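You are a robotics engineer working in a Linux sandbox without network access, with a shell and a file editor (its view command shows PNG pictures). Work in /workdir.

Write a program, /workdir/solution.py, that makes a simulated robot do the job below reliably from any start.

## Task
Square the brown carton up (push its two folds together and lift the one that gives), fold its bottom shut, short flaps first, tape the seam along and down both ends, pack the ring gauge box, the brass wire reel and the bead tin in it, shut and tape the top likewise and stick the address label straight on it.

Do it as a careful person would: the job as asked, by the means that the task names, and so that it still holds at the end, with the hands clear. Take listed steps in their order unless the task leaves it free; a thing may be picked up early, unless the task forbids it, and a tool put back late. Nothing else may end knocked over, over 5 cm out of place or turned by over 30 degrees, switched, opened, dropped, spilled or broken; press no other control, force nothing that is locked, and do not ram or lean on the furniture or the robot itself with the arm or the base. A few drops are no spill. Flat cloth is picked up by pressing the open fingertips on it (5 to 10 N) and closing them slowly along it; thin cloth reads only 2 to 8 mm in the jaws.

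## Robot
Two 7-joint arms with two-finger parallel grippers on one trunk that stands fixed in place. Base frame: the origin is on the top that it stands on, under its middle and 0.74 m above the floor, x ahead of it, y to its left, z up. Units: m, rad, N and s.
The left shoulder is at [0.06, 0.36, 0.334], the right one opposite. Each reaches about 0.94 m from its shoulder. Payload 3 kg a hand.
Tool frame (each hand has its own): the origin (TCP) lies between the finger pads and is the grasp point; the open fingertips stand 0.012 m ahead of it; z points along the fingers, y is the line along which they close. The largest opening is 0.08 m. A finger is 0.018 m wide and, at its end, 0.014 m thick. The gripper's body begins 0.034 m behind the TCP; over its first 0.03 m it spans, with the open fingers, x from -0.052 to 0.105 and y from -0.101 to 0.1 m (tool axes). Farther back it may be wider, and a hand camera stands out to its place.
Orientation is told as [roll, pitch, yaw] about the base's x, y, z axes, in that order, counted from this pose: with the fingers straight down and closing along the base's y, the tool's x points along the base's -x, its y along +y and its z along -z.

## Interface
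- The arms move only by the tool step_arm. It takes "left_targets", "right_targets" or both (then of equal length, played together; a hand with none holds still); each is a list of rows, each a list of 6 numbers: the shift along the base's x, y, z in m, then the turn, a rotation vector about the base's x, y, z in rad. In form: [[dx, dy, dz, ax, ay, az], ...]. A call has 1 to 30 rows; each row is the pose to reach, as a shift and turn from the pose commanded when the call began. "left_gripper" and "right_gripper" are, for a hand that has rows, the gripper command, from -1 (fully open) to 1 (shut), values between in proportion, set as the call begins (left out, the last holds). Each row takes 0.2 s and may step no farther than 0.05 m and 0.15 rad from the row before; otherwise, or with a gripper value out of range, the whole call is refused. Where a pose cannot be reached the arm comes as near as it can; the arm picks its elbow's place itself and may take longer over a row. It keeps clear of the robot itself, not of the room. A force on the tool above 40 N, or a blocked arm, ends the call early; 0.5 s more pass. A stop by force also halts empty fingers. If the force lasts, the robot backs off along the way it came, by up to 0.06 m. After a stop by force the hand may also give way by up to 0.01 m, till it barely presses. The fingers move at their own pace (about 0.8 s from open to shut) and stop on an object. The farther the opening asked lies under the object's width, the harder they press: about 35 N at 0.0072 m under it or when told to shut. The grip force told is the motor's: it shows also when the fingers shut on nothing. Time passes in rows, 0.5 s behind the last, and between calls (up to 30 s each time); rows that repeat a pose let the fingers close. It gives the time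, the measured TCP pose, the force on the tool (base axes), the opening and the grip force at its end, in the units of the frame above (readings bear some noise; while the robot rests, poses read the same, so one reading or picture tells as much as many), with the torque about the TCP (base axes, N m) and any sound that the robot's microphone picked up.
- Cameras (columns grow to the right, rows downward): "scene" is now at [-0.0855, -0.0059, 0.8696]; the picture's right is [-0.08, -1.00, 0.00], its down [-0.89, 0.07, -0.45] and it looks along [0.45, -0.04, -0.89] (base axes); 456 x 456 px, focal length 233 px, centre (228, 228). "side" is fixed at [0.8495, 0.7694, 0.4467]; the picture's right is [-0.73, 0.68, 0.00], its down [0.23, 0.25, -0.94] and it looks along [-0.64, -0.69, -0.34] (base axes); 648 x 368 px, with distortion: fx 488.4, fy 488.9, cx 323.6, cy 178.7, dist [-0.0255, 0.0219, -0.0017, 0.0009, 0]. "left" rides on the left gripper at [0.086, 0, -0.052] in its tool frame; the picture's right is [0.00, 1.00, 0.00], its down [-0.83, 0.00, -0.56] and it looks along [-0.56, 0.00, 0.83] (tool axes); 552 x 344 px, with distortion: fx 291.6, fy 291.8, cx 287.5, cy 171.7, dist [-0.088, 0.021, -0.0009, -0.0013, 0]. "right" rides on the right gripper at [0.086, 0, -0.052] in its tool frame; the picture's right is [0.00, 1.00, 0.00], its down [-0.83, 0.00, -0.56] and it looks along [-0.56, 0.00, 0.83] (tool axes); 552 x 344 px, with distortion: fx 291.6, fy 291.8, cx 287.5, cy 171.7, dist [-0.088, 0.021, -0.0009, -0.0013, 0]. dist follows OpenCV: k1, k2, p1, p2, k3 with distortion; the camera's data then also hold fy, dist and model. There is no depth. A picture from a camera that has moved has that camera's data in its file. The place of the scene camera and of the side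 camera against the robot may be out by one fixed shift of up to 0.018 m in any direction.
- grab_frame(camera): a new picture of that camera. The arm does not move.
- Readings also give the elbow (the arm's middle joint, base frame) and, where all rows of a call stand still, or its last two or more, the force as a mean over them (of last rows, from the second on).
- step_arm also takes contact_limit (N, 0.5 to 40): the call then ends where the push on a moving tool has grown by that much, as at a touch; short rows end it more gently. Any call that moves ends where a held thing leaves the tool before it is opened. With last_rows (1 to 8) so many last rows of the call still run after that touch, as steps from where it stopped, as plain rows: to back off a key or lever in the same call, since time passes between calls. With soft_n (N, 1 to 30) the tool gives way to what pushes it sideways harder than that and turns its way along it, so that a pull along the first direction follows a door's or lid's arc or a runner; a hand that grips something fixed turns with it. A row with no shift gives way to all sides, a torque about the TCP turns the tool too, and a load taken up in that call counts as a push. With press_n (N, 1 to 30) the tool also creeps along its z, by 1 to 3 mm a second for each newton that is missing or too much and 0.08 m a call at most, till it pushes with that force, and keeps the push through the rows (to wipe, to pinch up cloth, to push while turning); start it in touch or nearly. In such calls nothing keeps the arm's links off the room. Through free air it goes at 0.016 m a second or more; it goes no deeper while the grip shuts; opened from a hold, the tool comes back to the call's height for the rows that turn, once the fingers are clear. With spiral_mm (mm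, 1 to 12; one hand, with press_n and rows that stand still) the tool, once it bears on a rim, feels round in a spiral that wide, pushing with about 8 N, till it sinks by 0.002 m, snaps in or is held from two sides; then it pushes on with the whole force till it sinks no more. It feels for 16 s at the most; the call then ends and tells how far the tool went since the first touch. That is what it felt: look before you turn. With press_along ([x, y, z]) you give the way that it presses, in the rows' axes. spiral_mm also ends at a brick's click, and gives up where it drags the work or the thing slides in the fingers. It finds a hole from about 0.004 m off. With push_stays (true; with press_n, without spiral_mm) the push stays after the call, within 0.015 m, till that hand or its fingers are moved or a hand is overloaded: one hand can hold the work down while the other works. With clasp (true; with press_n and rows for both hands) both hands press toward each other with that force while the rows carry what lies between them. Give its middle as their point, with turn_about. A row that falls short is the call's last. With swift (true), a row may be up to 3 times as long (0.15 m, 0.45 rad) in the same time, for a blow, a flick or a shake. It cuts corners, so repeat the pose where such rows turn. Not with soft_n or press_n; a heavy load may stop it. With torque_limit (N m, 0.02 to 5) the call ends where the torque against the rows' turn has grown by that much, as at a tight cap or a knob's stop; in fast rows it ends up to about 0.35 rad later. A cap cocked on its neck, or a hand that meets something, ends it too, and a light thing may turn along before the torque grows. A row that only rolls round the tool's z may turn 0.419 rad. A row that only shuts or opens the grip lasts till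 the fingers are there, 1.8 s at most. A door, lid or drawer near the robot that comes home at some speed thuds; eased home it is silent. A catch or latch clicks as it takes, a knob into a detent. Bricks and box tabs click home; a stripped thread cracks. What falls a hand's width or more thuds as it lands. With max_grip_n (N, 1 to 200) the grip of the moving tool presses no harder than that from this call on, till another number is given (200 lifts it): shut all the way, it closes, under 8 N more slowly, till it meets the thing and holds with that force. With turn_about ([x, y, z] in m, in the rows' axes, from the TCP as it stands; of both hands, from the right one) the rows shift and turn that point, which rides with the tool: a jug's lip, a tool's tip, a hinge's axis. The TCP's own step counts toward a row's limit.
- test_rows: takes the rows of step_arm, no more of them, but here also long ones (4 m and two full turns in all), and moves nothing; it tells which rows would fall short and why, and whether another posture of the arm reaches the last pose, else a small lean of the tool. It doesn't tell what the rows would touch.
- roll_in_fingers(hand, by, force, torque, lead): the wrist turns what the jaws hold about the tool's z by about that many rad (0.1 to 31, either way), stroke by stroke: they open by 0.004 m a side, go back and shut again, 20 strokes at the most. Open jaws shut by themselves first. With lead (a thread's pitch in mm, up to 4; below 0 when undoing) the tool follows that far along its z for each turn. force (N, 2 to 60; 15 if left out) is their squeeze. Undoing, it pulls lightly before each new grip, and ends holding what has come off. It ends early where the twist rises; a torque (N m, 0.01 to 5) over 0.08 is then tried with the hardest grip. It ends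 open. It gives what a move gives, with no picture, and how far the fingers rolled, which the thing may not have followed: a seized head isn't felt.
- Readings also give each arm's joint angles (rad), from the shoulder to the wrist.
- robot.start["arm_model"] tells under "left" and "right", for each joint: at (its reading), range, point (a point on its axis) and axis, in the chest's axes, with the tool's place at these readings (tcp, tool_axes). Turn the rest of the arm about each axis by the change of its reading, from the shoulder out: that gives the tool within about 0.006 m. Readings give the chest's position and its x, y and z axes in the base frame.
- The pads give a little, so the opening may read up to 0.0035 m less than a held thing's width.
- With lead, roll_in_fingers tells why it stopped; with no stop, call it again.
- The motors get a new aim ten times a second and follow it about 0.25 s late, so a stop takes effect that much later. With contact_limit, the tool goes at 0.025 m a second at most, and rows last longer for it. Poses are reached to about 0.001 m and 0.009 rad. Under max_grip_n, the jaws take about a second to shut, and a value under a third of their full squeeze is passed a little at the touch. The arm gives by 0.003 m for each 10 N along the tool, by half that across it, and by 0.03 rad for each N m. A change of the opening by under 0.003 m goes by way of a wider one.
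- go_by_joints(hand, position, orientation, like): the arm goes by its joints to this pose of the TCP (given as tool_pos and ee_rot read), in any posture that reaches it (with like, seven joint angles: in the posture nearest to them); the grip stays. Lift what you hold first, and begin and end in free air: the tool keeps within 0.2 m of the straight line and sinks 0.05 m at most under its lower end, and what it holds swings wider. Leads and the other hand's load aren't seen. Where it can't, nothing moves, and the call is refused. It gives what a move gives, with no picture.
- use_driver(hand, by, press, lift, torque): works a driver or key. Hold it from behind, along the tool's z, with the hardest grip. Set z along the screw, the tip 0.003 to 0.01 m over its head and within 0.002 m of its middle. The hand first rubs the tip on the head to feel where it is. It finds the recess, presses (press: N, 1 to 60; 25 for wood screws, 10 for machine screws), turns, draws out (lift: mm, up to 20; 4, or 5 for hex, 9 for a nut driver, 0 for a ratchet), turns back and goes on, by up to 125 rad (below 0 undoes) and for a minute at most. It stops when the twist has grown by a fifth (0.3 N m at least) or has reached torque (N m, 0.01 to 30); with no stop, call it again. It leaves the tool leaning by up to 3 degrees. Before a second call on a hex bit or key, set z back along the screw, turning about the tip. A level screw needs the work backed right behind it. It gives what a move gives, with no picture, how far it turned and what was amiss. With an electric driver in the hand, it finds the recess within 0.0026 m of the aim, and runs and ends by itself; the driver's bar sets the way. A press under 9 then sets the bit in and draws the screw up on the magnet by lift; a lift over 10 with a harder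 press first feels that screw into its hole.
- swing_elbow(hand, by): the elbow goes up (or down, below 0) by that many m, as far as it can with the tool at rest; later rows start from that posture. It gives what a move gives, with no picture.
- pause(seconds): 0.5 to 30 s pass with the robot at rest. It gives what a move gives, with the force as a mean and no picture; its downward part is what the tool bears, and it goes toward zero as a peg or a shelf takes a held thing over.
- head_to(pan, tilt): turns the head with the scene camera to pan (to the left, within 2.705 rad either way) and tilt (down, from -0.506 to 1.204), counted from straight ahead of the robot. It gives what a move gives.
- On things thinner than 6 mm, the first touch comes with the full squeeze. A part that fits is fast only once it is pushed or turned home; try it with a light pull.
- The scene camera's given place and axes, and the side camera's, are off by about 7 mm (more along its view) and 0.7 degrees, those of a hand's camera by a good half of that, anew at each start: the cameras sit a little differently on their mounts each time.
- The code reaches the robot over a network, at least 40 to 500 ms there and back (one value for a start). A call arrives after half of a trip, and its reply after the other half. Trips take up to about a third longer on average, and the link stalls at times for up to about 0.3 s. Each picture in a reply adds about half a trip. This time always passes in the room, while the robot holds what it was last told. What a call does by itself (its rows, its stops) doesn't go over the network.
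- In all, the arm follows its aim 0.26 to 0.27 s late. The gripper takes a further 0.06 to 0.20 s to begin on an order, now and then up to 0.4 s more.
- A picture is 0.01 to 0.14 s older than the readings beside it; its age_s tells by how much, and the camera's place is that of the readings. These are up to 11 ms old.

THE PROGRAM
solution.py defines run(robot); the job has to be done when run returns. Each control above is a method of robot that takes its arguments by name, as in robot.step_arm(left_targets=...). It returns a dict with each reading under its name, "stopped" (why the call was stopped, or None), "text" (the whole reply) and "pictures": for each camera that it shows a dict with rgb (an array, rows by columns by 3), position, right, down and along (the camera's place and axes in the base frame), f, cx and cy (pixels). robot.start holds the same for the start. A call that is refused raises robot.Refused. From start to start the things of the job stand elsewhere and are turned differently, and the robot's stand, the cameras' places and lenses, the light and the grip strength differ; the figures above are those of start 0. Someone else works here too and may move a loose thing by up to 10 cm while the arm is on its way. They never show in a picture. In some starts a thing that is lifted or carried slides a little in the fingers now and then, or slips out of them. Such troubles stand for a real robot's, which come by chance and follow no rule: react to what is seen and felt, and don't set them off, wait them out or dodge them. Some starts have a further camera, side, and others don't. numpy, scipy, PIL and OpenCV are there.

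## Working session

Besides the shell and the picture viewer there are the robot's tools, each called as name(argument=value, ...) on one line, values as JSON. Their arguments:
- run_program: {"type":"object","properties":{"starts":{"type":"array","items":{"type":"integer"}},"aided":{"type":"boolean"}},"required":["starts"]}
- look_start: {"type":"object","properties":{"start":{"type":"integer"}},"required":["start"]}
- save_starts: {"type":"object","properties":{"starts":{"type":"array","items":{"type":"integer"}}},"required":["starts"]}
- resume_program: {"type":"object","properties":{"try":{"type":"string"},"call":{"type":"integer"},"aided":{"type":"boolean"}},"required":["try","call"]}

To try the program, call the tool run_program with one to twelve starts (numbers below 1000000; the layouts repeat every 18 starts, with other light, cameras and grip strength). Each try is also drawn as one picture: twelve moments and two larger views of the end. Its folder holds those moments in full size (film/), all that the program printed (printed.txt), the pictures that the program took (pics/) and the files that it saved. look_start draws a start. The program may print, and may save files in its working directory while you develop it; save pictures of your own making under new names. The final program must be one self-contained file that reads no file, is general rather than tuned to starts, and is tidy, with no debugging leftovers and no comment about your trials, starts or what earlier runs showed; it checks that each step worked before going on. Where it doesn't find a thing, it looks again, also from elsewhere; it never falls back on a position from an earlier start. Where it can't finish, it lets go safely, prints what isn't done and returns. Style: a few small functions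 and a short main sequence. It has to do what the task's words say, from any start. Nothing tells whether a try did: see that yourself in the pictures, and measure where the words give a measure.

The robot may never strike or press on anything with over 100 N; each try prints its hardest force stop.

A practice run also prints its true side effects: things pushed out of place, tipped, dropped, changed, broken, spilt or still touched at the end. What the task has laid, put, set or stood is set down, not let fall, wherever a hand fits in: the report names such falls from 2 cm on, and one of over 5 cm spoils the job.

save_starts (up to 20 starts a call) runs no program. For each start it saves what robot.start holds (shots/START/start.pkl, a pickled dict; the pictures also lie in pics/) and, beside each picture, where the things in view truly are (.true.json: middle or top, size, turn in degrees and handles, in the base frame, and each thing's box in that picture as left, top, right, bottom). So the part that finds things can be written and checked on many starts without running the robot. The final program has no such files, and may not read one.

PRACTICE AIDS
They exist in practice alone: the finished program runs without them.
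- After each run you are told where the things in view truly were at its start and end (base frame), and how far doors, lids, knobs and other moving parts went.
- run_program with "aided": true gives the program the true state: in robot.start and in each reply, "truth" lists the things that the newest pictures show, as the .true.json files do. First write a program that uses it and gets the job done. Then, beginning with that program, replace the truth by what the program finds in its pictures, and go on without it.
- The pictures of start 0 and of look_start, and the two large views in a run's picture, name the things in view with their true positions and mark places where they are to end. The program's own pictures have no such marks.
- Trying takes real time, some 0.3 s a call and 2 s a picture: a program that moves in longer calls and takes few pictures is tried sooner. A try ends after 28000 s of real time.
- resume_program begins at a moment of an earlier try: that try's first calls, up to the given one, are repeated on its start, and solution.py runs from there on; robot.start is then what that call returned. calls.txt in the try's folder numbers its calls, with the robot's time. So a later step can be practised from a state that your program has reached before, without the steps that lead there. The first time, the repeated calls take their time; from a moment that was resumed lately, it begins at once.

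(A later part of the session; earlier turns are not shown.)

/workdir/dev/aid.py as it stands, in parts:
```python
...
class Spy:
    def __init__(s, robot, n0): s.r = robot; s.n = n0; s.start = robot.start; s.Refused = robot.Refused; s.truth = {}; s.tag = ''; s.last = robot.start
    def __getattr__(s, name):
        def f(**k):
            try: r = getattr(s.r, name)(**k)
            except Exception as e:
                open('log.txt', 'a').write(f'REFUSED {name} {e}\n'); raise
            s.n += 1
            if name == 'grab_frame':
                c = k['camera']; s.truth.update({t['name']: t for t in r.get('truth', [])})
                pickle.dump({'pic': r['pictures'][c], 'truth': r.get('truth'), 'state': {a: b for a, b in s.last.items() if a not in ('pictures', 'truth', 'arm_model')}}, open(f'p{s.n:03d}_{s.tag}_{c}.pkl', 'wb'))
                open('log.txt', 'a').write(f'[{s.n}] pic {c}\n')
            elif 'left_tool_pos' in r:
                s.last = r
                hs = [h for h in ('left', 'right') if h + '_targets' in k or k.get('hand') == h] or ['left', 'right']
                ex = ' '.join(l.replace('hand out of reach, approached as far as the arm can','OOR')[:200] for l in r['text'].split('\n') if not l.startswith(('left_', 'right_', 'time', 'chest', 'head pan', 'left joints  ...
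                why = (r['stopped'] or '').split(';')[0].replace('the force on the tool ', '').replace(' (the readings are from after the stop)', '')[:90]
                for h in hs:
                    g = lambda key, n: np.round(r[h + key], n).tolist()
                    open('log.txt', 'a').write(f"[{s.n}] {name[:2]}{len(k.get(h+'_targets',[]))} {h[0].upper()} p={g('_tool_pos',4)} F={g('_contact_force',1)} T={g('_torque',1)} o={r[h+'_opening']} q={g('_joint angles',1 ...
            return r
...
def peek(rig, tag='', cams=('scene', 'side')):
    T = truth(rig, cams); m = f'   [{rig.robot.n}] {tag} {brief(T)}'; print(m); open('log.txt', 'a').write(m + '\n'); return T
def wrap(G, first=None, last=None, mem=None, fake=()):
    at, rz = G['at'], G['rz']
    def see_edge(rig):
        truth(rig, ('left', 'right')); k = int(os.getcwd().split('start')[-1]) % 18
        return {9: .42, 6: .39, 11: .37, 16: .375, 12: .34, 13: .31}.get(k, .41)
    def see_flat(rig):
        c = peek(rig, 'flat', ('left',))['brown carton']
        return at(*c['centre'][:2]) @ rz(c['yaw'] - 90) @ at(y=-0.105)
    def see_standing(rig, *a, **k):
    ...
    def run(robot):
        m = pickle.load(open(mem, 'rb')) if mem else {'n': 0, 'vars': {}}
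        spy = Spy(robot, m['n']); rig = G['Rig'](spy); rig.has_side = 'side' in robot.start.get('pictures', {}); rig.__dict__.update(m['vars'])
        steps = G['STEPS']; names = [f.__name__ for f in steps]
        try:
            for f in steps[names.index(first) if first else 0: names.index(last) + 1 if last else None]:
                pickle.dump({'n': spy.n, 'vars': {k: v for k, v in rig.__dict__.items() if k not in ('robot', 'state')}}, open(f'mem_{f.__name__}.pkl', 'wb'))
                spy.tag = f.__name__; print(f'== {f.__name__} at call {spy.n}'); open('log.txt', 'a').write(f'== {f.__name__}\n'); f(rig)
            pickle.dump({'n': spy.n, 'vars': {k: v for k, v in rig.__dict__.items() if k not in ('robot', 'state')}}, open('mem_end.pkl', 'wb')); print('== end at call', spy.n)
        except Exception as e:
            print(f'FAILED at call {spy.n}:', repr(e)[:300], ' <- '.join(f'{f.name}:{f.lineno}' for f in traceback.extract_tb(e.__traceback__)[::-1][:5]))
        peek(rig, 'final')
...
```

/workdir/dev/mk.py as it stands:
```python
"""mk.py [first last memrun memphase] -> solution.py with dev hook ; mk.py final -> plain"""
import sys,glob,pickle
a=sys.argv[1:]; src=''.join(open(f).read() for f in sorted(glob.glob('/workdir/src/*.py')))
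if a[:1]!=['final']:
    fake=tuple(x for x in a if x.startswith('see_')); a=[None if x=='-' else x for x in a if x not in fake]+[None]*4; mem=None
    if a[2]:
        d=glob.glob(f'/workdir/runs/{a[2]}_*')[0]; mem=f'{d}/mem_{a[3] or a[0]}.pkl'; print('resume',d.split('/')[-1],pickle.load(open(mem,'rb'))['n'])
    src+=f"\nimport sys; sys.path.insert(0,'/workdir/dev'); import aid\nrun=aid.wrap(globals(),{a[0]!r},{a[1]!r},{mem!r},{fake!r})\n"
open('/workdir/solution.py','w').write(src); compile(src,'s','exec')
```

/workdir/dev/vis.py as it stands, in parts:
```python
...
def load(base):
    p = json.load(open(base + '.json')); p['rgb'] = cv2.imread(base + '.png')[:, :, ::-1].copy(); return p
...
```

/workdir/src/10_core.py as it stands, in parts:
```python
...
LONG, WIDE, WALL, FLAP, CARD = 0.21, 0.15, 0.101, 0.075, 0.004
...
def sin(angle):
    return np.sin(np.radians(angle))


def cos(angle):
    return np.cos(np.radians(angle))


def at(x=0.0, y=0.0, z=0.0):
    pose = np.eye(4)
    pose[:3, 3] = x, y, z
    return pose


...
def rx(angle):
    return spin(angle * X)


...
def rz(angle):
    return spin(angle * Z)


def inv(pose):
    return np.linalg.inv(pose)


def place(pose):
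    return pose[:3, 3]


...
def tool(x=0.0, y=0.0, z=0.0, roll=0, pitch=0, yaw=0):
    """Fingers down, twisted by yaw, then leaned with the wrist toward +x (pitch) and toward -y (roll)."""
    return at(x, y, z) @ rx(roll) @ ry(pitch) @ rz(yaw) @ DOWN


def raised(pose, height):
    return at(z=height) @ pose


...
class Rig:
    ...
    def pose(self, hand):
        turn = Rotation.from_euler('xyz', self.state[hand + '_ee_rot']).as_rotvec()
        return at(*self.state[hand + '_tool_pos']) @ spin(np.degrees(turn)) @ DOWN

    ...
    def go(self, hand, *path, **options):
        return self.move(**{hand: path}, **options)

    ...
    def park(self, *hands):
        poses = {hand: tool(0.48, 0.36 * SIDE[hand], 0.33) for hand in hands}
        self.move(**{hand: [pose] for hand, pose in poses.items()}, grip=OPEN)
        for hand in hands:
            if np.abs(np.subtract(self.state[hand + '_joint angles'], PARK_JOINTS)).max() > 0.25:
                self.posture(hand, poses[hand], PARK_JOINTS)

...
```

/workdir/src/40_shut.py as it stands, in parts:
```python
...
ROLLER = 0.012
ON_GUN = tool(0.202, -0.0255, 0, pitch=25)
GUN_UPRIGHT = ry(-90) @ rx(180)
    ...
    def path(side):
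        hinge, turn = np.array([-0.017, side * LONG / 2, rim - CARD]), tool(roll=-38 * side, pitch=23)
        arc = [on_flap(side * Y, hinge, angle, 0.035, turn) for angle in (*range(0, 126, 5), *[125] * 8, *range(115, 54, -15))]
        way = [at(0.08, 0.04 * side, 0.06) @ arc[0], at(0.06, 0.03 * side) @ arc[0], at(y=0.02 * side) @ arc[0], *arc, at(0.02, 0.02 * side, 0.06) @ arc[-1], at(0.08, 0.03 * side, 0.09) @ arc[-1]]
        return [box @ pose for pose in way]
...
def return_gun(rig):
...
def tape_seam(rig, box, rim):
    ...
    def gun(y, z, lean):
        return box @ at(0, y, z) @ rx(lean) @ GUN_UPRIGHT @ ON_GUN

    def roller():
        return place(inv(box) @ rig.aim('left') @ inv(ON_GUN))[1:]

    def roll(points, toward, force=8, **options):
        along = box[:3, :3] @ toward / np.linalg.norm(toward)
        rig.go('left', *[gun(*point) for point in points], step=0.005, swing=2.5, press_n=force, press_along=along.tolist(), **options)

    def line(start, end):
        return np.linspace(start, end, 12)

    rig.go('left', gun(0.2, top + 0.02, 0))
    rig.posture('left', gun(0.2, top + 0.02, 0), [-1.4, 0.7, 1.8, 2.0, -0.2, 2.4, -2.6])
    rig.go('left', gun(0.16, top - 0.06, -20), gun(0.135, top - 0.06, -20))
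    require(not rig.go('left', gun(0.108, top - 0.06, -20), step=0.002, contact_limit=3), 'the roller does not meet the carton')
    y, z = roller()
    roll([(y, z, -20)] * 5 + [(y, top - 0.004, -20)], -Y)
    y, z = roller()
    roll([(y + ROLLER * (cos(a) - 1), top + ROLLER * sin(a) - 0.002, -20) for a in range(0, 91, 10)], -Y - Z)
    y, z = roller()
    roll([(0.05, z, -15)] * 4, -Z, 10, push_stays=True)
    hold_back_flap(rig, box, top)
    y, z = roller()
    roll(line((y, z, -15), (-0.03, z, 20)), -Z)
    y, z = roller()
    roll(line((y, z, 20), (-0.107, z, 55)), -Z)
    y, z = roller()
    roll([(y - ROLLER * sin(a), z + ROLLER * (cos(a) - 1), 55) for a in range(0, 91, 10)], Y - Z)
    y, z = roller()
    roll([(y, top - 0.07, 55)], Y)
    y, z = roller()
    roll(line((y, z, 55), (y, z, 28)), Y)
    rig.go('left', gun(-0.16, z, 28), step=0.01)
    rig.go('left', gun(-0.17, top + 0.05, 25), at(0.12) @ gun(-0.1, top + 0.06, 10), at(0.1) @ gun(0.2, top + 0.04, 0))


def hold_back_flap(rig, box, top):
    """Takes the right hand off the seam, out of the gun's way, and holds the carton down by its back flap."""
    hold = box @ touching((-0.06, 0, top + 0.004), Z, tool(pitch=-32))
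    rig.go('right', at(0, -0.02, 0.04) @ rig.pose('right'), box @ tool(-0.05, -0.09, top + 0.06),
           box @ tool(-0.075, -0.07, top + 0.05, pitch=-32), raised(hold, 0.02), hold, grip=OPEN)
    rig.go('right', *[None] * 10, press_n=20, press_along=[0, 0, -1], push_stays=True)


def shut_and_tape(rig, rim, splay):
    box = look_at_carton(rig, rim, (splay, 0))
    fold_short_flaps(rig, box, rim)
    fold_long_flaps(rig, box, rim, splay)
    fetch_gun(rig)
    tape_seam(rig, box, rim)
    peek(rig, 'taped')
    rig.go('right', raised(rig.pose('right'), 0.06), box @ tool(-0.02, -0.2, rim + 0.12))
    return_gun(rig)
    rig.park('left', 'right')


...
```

```bash
cd /workdir; tail -26 runs/032_start7/log.txt | cut -c1-240; ls runs/032_start7 runs/032_start7/film
```

```text
[65] st4 L p=[0.5005 0.4511 0.3585] F=[0.1 -0.1 -4.0] T=[-0.1 0.2 0.0] o=0.0218 q=[-0.1 -0.0 -0.1 2.0 -0.1 1.6 -3.1]  
[66] st9 L p=[0.3569 0.3556 0.4022] F=[0.3 0.4 -3.7] T=[-0.1 0.0 -0.0] o=0.0218 q=[0.1 -0.1 0.0 2.1 -0.1 2.3 -3.3]  
REFUSED go_by_joints it found no way there; nothing moved
[67] go0 L p=[0.3567 0.356 0.4027] F=[0.2 -0.4 -3.5] T=[-0.1 0.0 0.0] o=0.0218 q=[-0.1 -0.1 0.2 2.1 -0.1 2.3 -3.3]  
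[68] go0 L p=[0.3568 0.3559 0.4026] F=[0.1 0.2 -4.6] T=[-0.1 0.0 -0.0] o=0.0218 q=[-0.5 -0.1 0.6 2.1 -0.1 2.3 -3.3]  
[69] go0 L p=[0.3569 0.356 0.4028] F=[0.9 -0.3 -4.8] T=[-0.1 0.0 -0.0] o=0.0218 q=[-1.4 0.9 1.8 2.0 -0.2 2.4 -2.4]  
[70] go0 L p=[0.3567 0.356 0.403] F=[0.1 1.1 -4.3] T=[-0.0 0.0 -0.0] o=0.0218 q=[-1.4 0.8 1.8 2.0 -0.2 2.4 -2.5]  
[71] st5 L p=[0.3578 0.3586 0.3012] F=[0.1 0.0 -4.8] T=[0.0 -0.0 0.0] o=0.0218 q=[-1.4 1.0 1.6 2.2 -0.3 2.2 -2.7]  
[72] st14 L p=[0.3543 0.3449 0.3015] F=[1.2 0.6 -3.3] T=[0.2 -0.0 -0.0] o=0.0218 q=[-1.4 1.0 1.6 2.2 -0.3 2.2 -2.7] stopped in row 9 (left hand): changed by as much as was asked 
[73] st17 L p=[0.3546 0.341 0.3564] F=[1.5 5.4 -4.5] T=[1.0 -0.3 -0.1] o=0.0218 q=[-1.4 1.0 1.7 2.1 -0.2 2.3 -2.6]  heard: rip rip
[74] st10 L p=[0.3505 0.3267 0.3683] F=[-0.1 -0.3 -4.2] T=[0.0 -0.0 -0.0] o=0.022 q=[-1.4 1.0 1.7 2.1 -0.1 2.3 -2.6]  heard: rip
[75] st17 L p=[0.3369 0.259 0.3741] F=[-0.1 0.6 6.8] T=[-0.8 0.1 0.0] o=0.0221 q=[-1.3 0.9 1.7 2.1 -0.0 2.1 -2.5]  heard: rip rip
[76] st27 R p=[0.2507 0.1473 0.1975] F=[-0.2 0.1 0.3] T=[0.0 0.0 -0.0] o=0.0798 q=[-0.6 -0.6 1.9 2.3 -0.0 0.7 1.6]  
[77] st10 R p=[0.2506 0.1475 0.1936] F=[-1.5 -5.7 19.6] T=[-0.3 0.1 0.0] o=0.0801 q=[-0.6 -0.6 1.9 2.3 0.0 0.7 1.6]  
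[78] st30 L p=[0.3093 0.1319 0.3959] F=[-0.4 0.8 4.1] T=[0.0 -0.1 0.0] o=0.0219 q=[-0.9 0.6 1.6 2.0 0.1 2.1 -2.1]  heard: rip rip
[79] st16 L p=[0.2944 0.0616 0.392] F=[0.4 0.7 3.3] T=[0.2 -0.0 -0.0] o=0.0219 q=[-0.6 0.6 1.5 1.9 0.2 2.1 -1.9]  heard: rip rip
[80] st30 L p=[0.2687 -0.0598 0.3615] F=[-0.7 0.0 -0.2] T=[-0.0 -0.1 0.0] o=0.0219 q=[0.1 0.8 1.1 1.6 0.2 2.2 -1.4]  heard: rip rip rip
[81] st16 L p=[0.2562 -0.1168 0.3338] F=[-0.2 -0.8 -2.0] T=[-0.1 -0.0 -0.0] o=0.0219 q=[0.3 1.0 1.0 1.3 0.2 2.2 -1.1]  
[82] st10 L p=[0.2544 -0.1238 0.3181] F=[-0.8 -0.3 6.4] T=[1.2 -0.3 0.1] o=0.0229 q=[0.4 1.0 1.0 1.3 0.2 2.2 -1.1]  heard: rip
[83] st14 L p=[0.2595 -0.1042 0.2496] F=[-1.4 -1.0 9.9] T=[2.1 -0.6 0.2] o=0.0331 q=[0.3 1.0 0.9 1.4 0.1 2.1 -1.2]  heard: rip
[84] st24 L p=[0.2724 -0.0387 0.3096] F=[-2.2 -1.0 16.9] T=[2.6 -1.0 0.2] o=0.0385 q=[-0.1 0.8 1.2 1.7 0.1 2.0 -1.7]  
[85] st6 L p=[0.2633 -0.092 0.308] F=[0.5 2.0 15.5] T=[2.8 -1.2 0.1] o=0.039 q=[0.1 0.9 1.1 1.6 0.1 2.0 -1.6]  
[86] st17 L p=[0.4578 0.355 0.4219] F=[0.5 -0.3 -5.2] T=[-0.0 0.1 0.0] o=0.0217 q=[-1.0 1.0 1.6 1.6 -0.3 2.6 -2.4]  heard: snap
[87] pic scene
[88] pic side
   [88] final backb=90 backt=2 backW=93 frontb=90 leftb=90 leftW=87 rightb=90 rightt=-0 rightW=87 ([0.379, 0.115, 0.126], 79.0, 90) ([0.304, 0.13, 0.171], 79.0)
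runs/032_start7:
calls.txt
film
film.png
log.txt
mem_shut_bottom.pkl
p036_shut_bottom_left.pkl
p037_shut_bottom_right.pkl
p038_shut_bottom_scene.pkl
p039_shut_bottom_side.pkl
p060_shut_bottom_left.pkl
p087_shut_bottom_scene.pkl
p088_shut_bottom_side.pkl
pics
printed.txt
solution.py

runs/032_start7/film:
00_103s.png
01_109s.png
02_117s.png
03_137s.png
04_147s.png
05_172s.png
06_181s.png
07_209s.png
08_222s.png
09_254s.png
10_271s.png
11_278s.png
```

View /workdir/runs/032_start7/film.png

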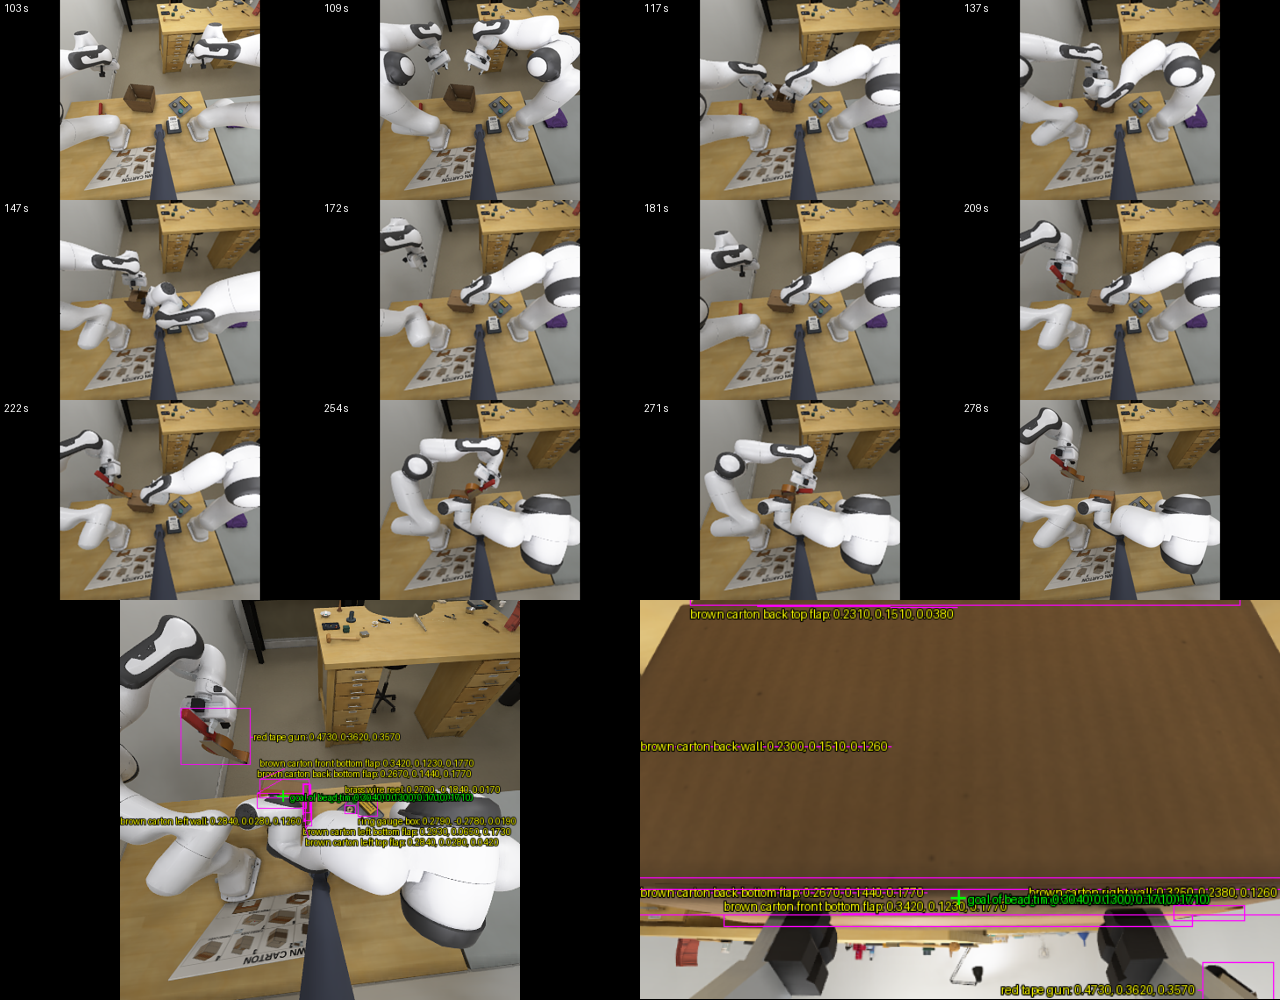

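```bash
cd /workdir; ls -l --time-style=full-iso runs/032_start7 | awk '{print $7,$9}'; cat runs/024_start7/solution.py | tail -60
```

```text
 
00:00:00.000000000 calls.txt
23:41:54.628005924 film
00:00:00.000000000 film.png
23:41:22.305655937 log.txt
23:37:02.232995159 mem_shut_bottom.pkl
23:37:05.337602459 p036_shut_bottom_left.pkl
23:37:06.344737210 p037_shut_bottom_right.pkl
23:37:07.218752345 p038_shut_bottom_scene.pkl
23:37:08.093826271 p039_shut_bottom_side.pkl
23:38:30.500328083 p060_shut_bottom_left.pkl
23:41:20.871798052 p087_shut_bottom_scene.pkl
23:41:22.305237387 p088_shut_bottom_side.pkl
23:41:22.294208099 pics
23:41:22.305237387 printed.txt
23:37:00.309344343 solution.py
import sys; sys.path.insert(0,'/workdir/dev')
from box import *
def run(robot):
    b=Bot(robot); rim=0.177; g=Gun(0.06,15); top=rim+0.004
    c,psi,th=state(b,None); G=rot(Z,psi-90+(th-90)/2); print(c,psi)
    at=lambda y,z,lean: g.at(c+G@V(0,y,z),lean,G@X)
    now=lambda: G.T@(g.roller(*b.pose('left'))-c)
    def roll(pts,**k):
        b.path({'left':[at(*p) for p in pts]},quiet=True,**k); L=b.last
        print('  ',b.n,'roller',now(),L['left_contact_force'],L['left_torque'],np.round(L['left_joint angles'],1),b.extra(L)[:80],(L['stopped'] or '')[:60])
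        if 'out of reach' in L['text']: raise SystemExit
    b.joints('left',*at(0.14,0.125,-20),like=[-0.3,0.4,0.3,2.2,0.2,2.0,-3.1])
    roll([(0.13,0.12,-20)]); roll([(0.11,0.12,-20)],step=0.002,contact_limit=3); b.sync('left')
    P=lambda d,n=8: dict(step=0.005,turn=0.04,press_n=n,press_along=list(G@d))
    roll([(now()[1],0.12,-20)]*5,**P(-Y)); roll([(now()[1],0.15,-20)],**P(-Y)); roll([(now()[1],top-0.003,-20)],**P(-Y)); gun_truth(b,name='a')
    y=now()[1]
    roll([(y+0.011*(cd(a)-1),top+0.009*sd(a),-20) for a in (20,40,60,75,90)],step=0.004)
    roll([(0.05,now()[2],-15)],**P(-Z)); b.path({'left':[(None,None)]*3},quiet=True,push_stays=True,**P(-Z,10))
    Rr=G@rot(Y,-30)@DOWN; pr=touch(c+G@V(-0.06,0,top),Z,Rr)
    b.by('right',V(0,-0.02,0.05),quiet=True); pass
    b.path({'right':[(c+G@V(-0.04,-0.08,top+0.06),G@DOWN),(c+G@V(-0.08,-0.08,top+0.05),Rr),(pr+0.01*Z,Rr)]},grip={'right':0.08})
    b.path({'right':[(None,None)]*10},press_n=20,press_along=[0,0,-1],push_stays=True)
    roll([(-0.03,now()[2],20)],**P(-Z)); roll([(-0.106,now()[2],55)],**P(-Z)); gun_truth(b,name='b')
    z=now()[2]
    roll([(-0.109-0.009*sd(a),z+0.011*(cd(a)-1),55) for a in (20,40,60,75,90)],step=0.004)
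    roll([(now()[1],0.15,55)],**P(Y)); roll([(now()[1],0.12,55)],**P(Y)); gun_truth(b,name='c')
    for l in (45,35,25):
        roll([(now()[1],0.12,l)],**P(Y)); b.pic('side',f'd{l}')
    roll([(-0.16,0.12,25)],step=0.005); gun_truth(b,name='e')
```

```bash
cd /workdir; for d in 028_start13 028_start7; do ls -l --time-style=full-iso runs/$d | awk '{print $7,$9}' | grep -E "log.txt|solution|film$"; tail -1 runs/$d/calls.txt; done
cat > /tmp/a.py <<'E'
import sys,glob,numpy as np
G={}; exec(compile(''.join(open(f).read() for f in sorted(glob.glob('/workdir/src/*.py'))),'src','exec'),G); globals().update(G)
np.set_printoptions(precision=4,suppress=True)
box=at(0.309,0.13)@rz(-12)@at(y=0.075*cos(86))
for n,p,l in [(72,(0.3543,0.3449,0.3015),-20),(73,(0.3546,0.341,0.3564),-20),(74,(0.3505,0.3267,0.3683),-20),(75,(0.3369,0.259,0.3741),-15),(79,(0.2944,0.0616,0.392),20),(81,(0.2562,-0.1168,0.3338),55),(82,(0.2544,-0.1238,0.3181),55)]:
    P=box@rx(l)@GUN_UPRIGHT@ON_GUN; P[:3,3]=p
    print(n,place(inv(box)@P@inv(ON_GUN)))
E
python /tmp/a.py
```

```text
23:07:54.623919880 film
23:07:49.098941361 log.txt
23:06:25.763627645 solution.py
37 89.8 s grab_frame
23:08:01.031920150 film
23:07:55.426192546 log.txt
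23:06:27.180714138 solution.py
37 100.9 s grab_frame
72 [-0.0004  0.1213  0.1204]
73 [0.0007 0.1176 0.1753]
74 [-0.0003  0.1027  0.1872]
75 [0.0005 0.0498 0.1856]
79 [-0.0001 -0.03    0.1935]
81 [-0.0003 -0.1068  0.197 ]
82 [-0.0006 -0.114   0.1813]
```

```bash
cd /workdir; sed -n '1,3p;30,37p' runs/032_start7/calls.txt; tail -3 runs/032_start7/calls.txt; ls runs/032_start7/pics | head
```

```text
1 3.1 s step_arm
2 3.5 s grab_frame
3 4.0 s grab_frame
30 95.3 s step_arm
31 97.6 s step_arm
32 98.9 s step_arm
33 102.8 s step_arm
34 104.7 s go_by_joints
35 107.7 s step_arm
36 108.0 s grab_frame
37 108.6 s grab_frame
86 276.9 s step_arm
87 277.2 s grab_frame
88 277.9 s grab_frame
051_left.json
051_left.png
052_right.json
052_right.png
054_scene.json
054_scene.png
055_side.json
055_side.png
083_left.json
083_left.png
```

```bash
cd /workdir; python - <<'E'
p='dev/aid.py'; s=open(p).read()
s=s.replace('''            try: r = getattr(s.r, name)(**k)
            except Exception as e:
                open('log.txt', 'a').write(f'REFUSED {name} {e}\\n'); raise
            s.n += 1
''','''            try:
                if s.n < s.until:
                    n, nm, r = s.tape.pop(0); assert nm == name and n == s.n, f'replay mismatch at {s.n}: {nm} vs {name}'
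                    if isinstance(r, str): raise s.Refused(r)
                else: r = getattr(s.r, name)(**k)
            except Exception as e:
                pickle.dump((s.n, name, str(e)), open('tape.pkl', 'ab')); open('log.txt', 'a').write(f'REFUSED {name} {e}\\n'); raise
            pickle.dump((s.n, name, r), open('tape.pkl', 'ab'))
            s.n += 1
''')
s=s.replace("s.last = robot.start\n","s.last = robot.start; s.until = 0\n",1)
s=s.replace("def wrap(G, first=None, last=None, mem=None, fake=()):","""def load_tape(path):
    f = open(path, 'rb'); out = []
    while True:
        try: out.append(pickle.load(f))
        except EOFError: return out
def wrap(G, first=None, last=None, mem=None, fake=(), until=0):""")
s=s.replace("        steps = G['STEPS'];","""        if until:
            spy.until = until; spy.tape = [t for t in load_tape(os.path.dirname(mem) + '/tape.pkl') if t[0] >= m['n']]; rig.state = spy.last = m['state']
        rig.has_side = m['vars'].get('has_side', rig.has_side)
        steps = G['STEPS'];""")
s=s.replace("{'n': spy.n, 'vars'","{'n': spy.n, 'state': rig.state, 'vars'")
open(p,'w').write(s)
p='dev/mk.py'; s=open(p).read()
s=s.replace("    fake=tuple","    until=max([int(x[1:]) for x in a if x[0]=='@'],default=0); a=[x for x in a if x[0]!='@']\n    fake=tuple")
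s=s.replace("pickle.load(open(mem,'rb'))['n'])","until or pickle.load(open(mem,'rb'))['n'])").replace("{fake!r})","{fake!r},{until})")
open(p,'w').write(s)
p='src/40_shut.py'; s=open(p).read()
old=s[s.index("    y, z = roller()\n    roll([(y, z, -20)] * 5"):s.index("def hold_back_flap")]
new='''    y, z = roller()
    far = y - ROLLER - LONG - 2 * CARD - 0.002
    roll([(y, z, -20)] * 5 + [(y, top - 0.004, -20)], -Y)
    y, z = roller()
    roll([(y + ROLLER * (cos(a) - 1), top + ROLLER * sin(a) - 0.002, -20) for a in range(0, 91, 10)], -Y - Z)
    y, z = roller()
    roll([(0.05, z, -15)] * 4, -Z, 10, push_stays=True)
    hold_back_flap(rig, box, top)
    y, z = roller()
    roll(line((y, z, -15), (-0.03, z, 20)), -Z)
    y, z = roller()
    roll(line((y, z, 20), (far, z, 55)), -Z)
    rig.go('left', *[gun(far - 0.014 * sin(a), top + 0.009 * cos(a), 55) for a in range(0, 121, 20)], step=0.004)
    y, z = roller()
    roll([(y, z, 55)] * 5 + [(y, top - 0.068, 55)], Y)
    y, z = roller()
    roll(line((y, z, 55), (y, z, 25)), Y)
    rig.go('left', gun(-0.16, z, 25), step=0.01)
    rig.go('left', gun(-0.17, top + 0.05, 25), at(0.12) @ gun(-0.1, top + 0.06, 10), at(0.1) @ gun(0.2, top + 0.04, 0))


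'''
s=s.replace(old,new)
s=s.replace("""    peek(rig, 'taped')
    rig.go('right', raised(rig.pose('right'), 0.06), box @ tool(-0.02, -0.2, rim + 0.12))
    return_gun(rig)
    rig.park('left', 'right')
""","""    peek(rig, 'taped')
    rig.go('right', raised(rig.pose('right'), 0.06), box @ tool(-0.02, -0.2, rim + 0.12))
    return_gun(rig)
    rig.park('left', 'right')
""")
open(p,'w').write(s)
E
python dev/mk.py shut_bottom turn_over 029
```

```text
resume 029_start7 34
```

resume_program(try="029_start7", call=34, aided=true)

```text
start 7: the program ran to its end; ended at 414 s after 107 calls; force stops 0; side effects: none; picture: runs/033_start7/film.png
truly, at the start (base frame, m): brown carton middle [0.254, 0.135, 0.002], turned 90.0 degrees; ring gauge box middle [0.279, -0.278, 0.019], turned -148.0 degrees; brown carton inside top [0.299, 0.135, 0.079], turned 90.0 degrees; brass wire reel middle [0.27, -0.184, 0.017], turned -148.0 degrees; bead tin middle [0.197, -0.229, 0.018], turned -148.0 degrees; address label middle [0.08, -0.13, 0.075], turned 90.0 degrees; brown carton front bottom flap middle [0.343, 0.135, 0.002], turned to 0.0 degrees (shut 90.0, open 0.0); brown carton left bottom flap middle [0.339, 0.105, 0.008], turned to 0.0 degrees (shut 90.0, open 0.0); brown carton back bottom flap middle [0.343, 0.285, 0.011], turned to 0.0 degrees (shut 90.0, open 0.0); brown carton left wall middle [0.254, 0.105, 0.008], turned to 2.0 degrees (shut 90.0, open 0.0)
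truly, at the end (base frame, m): brown carton middle [0.234, 0.15, 0.052], turned 78.0 degrees; ring gauge box middle [0.279, -0.278, 0.019], turned -148.0 degrees; brown carton inside top [0.309, 0.134, 0.008], turned 78.0 degrees; brass wire reel middle [0.27, -0.184, 0.017], turned -148.0 degrees; bead tin middle [0.197, -0.229, 0.018], turned -148.0 degrees; address label middle [0.08, -0.13, 0.075], turned 90.0 degrees; brown carton right top flap middle [0.331, 0.242, 0.137], turned to -0.0 degrees (shut 90.0, open 0.0); brown carton back top flap middle [0.422, 0.117, 0.112], turned to -76.9 degrees (shut 90.0, open 0.0); brown carton right wall middle [0.332, 0.242, 0.052], turned to 87.4 degrees (shut 90.0, open 0.0); brown carton front top flap middle [0.234, 0.15, 0.141], turned to 0.5 degrees (shut 90.0, open 0.0); brown carton back wall middle [0.386, 0.125, 0.052], turned to 92.6 degrees (shut 90.0, open 0.0); brown carton right bottom flap middle [0.325, 0.204, 0.005], turned to 89.7 degrees (shut 90.0, open 0.0); picking tray middle [0.255, -0.24, 0.006], turned -148.0 degrees; brown carton back bottom flap middle [0.348, 0.132, 0.002], turned to 90.0 degrees (shut 90.0, open 0.0); brown carton left top flap middle [0.288, 0.033, 0.137], turned to 0.0 degrees (shut 90.0, open 0.0); brown carton front bottom flap middle [0.271, 0.142, 0.002], turned to 90.0 degrees (shut 90.0, open 0.0)
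truly, parts that move: brown carton front bottom flap turns from 90 (shut) to 0 (open) degrees: 0 at the start, 0 to 90.3 on the way, 90 at the end; brown carton left bottom flap turns from 90 (shut) to 0 (open) degrees: 0 at the start, 0 to 91.7 on the way, 89.7 at the end; brown carton back bottom flap turns from 90 (shut) to 0 (open) degrees: 0 at the start, -0.6 to 90.3 on the way, 90 at the end; brown carton left wall turns from 90 (shut) to 0 (open) degrees: 2 at the start, 2 to 88 on the way, 87.4 at the end; brown carton right bottom flap turns from 90 (shut) to 0 (open) degrees: -0 at the start, -0 to 92.3 on the way, 89.7 at the end; brown carton right wall turns from 90 (shut) to 0 (open) degrees: 85.8 at the start, 85.8 to 88 on the way, 87.4 at the end; brown carton right top flap turns from 90 (shut) to 0 (open) degrees: -0 at the start, -0 to -0 on the way, -0 at the end; brown carton back wall turns from 90 (shut) to 0 (open) degrees: 94.2 at the start, 92 to 94.2 on the way, 92.6 at the end
== shut_bottom at call 34
   [39] standing backb=0 backW=94 frontb=0 frontt=0 leftb=0 leftt=0 leftW=86 rightb=-0 rightt=-0 rightW=86 ([0.384, 0.114, 0.127], 78.0, 90) ([0.309, 0.13, 0.171], 78.0)
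   [88] taped backb=90 backt=2 backW=93 frontb=90 leftb=90 leftW=87 rightb=90 rightt=-0 rightW=87 ([0.379, 0.116, 0.126], 79.0, 90) ([0.304, 0.13, 0.171], 79.0)
== turn_over at call 96
   [101] standing backb=90 backW=93 frontb=90 frontt=1 leftb=90 leftt=0 leftW=87 rightb=90 rightt=-0 rightW=87 ([0.379, 0.115, 0.127], 79.0, 90) ([0.303, 0.129, 0.171], 79.0)
   [115] lying backb=90 backt=1 backW=93 frontb=90 frontt=1 leftb=90 leftt=0 leftW=87 rightb=90 rightt=-0 rightW=87 ([0.271, 0.142, 0.155], 77.0, 180) ([0.227, 0.152, 0.079], 77.0)
   [125] up backb=90 backt=1 backW=93 frontb=90 frontt=0 leftb=90 leftt=0 leftW=87 rightb=90 rightt=-0 rightW=87 ([0.233, 0.149, 0.054], 78.0, 90) None
   [131] splayed backb=90 backt=-128 backW=93 frontb=90 frontt=0 leftb=90 leftt=0 leftW=87 rightb=90 rightt=-0 rightW=87 ([0.235, 0.15, 0.052], 78.0, 90) None
== end at call 138
   [140] final backb=90 backt=-77 backW=93 frontb=90 frontt=0 leftt=0 rightb=90 rightt=-0 rightW=87 ([0.234, 0.15, 0.052], 78.0, 90) ([0.309, 0.134, 0.008], 78.0)
```

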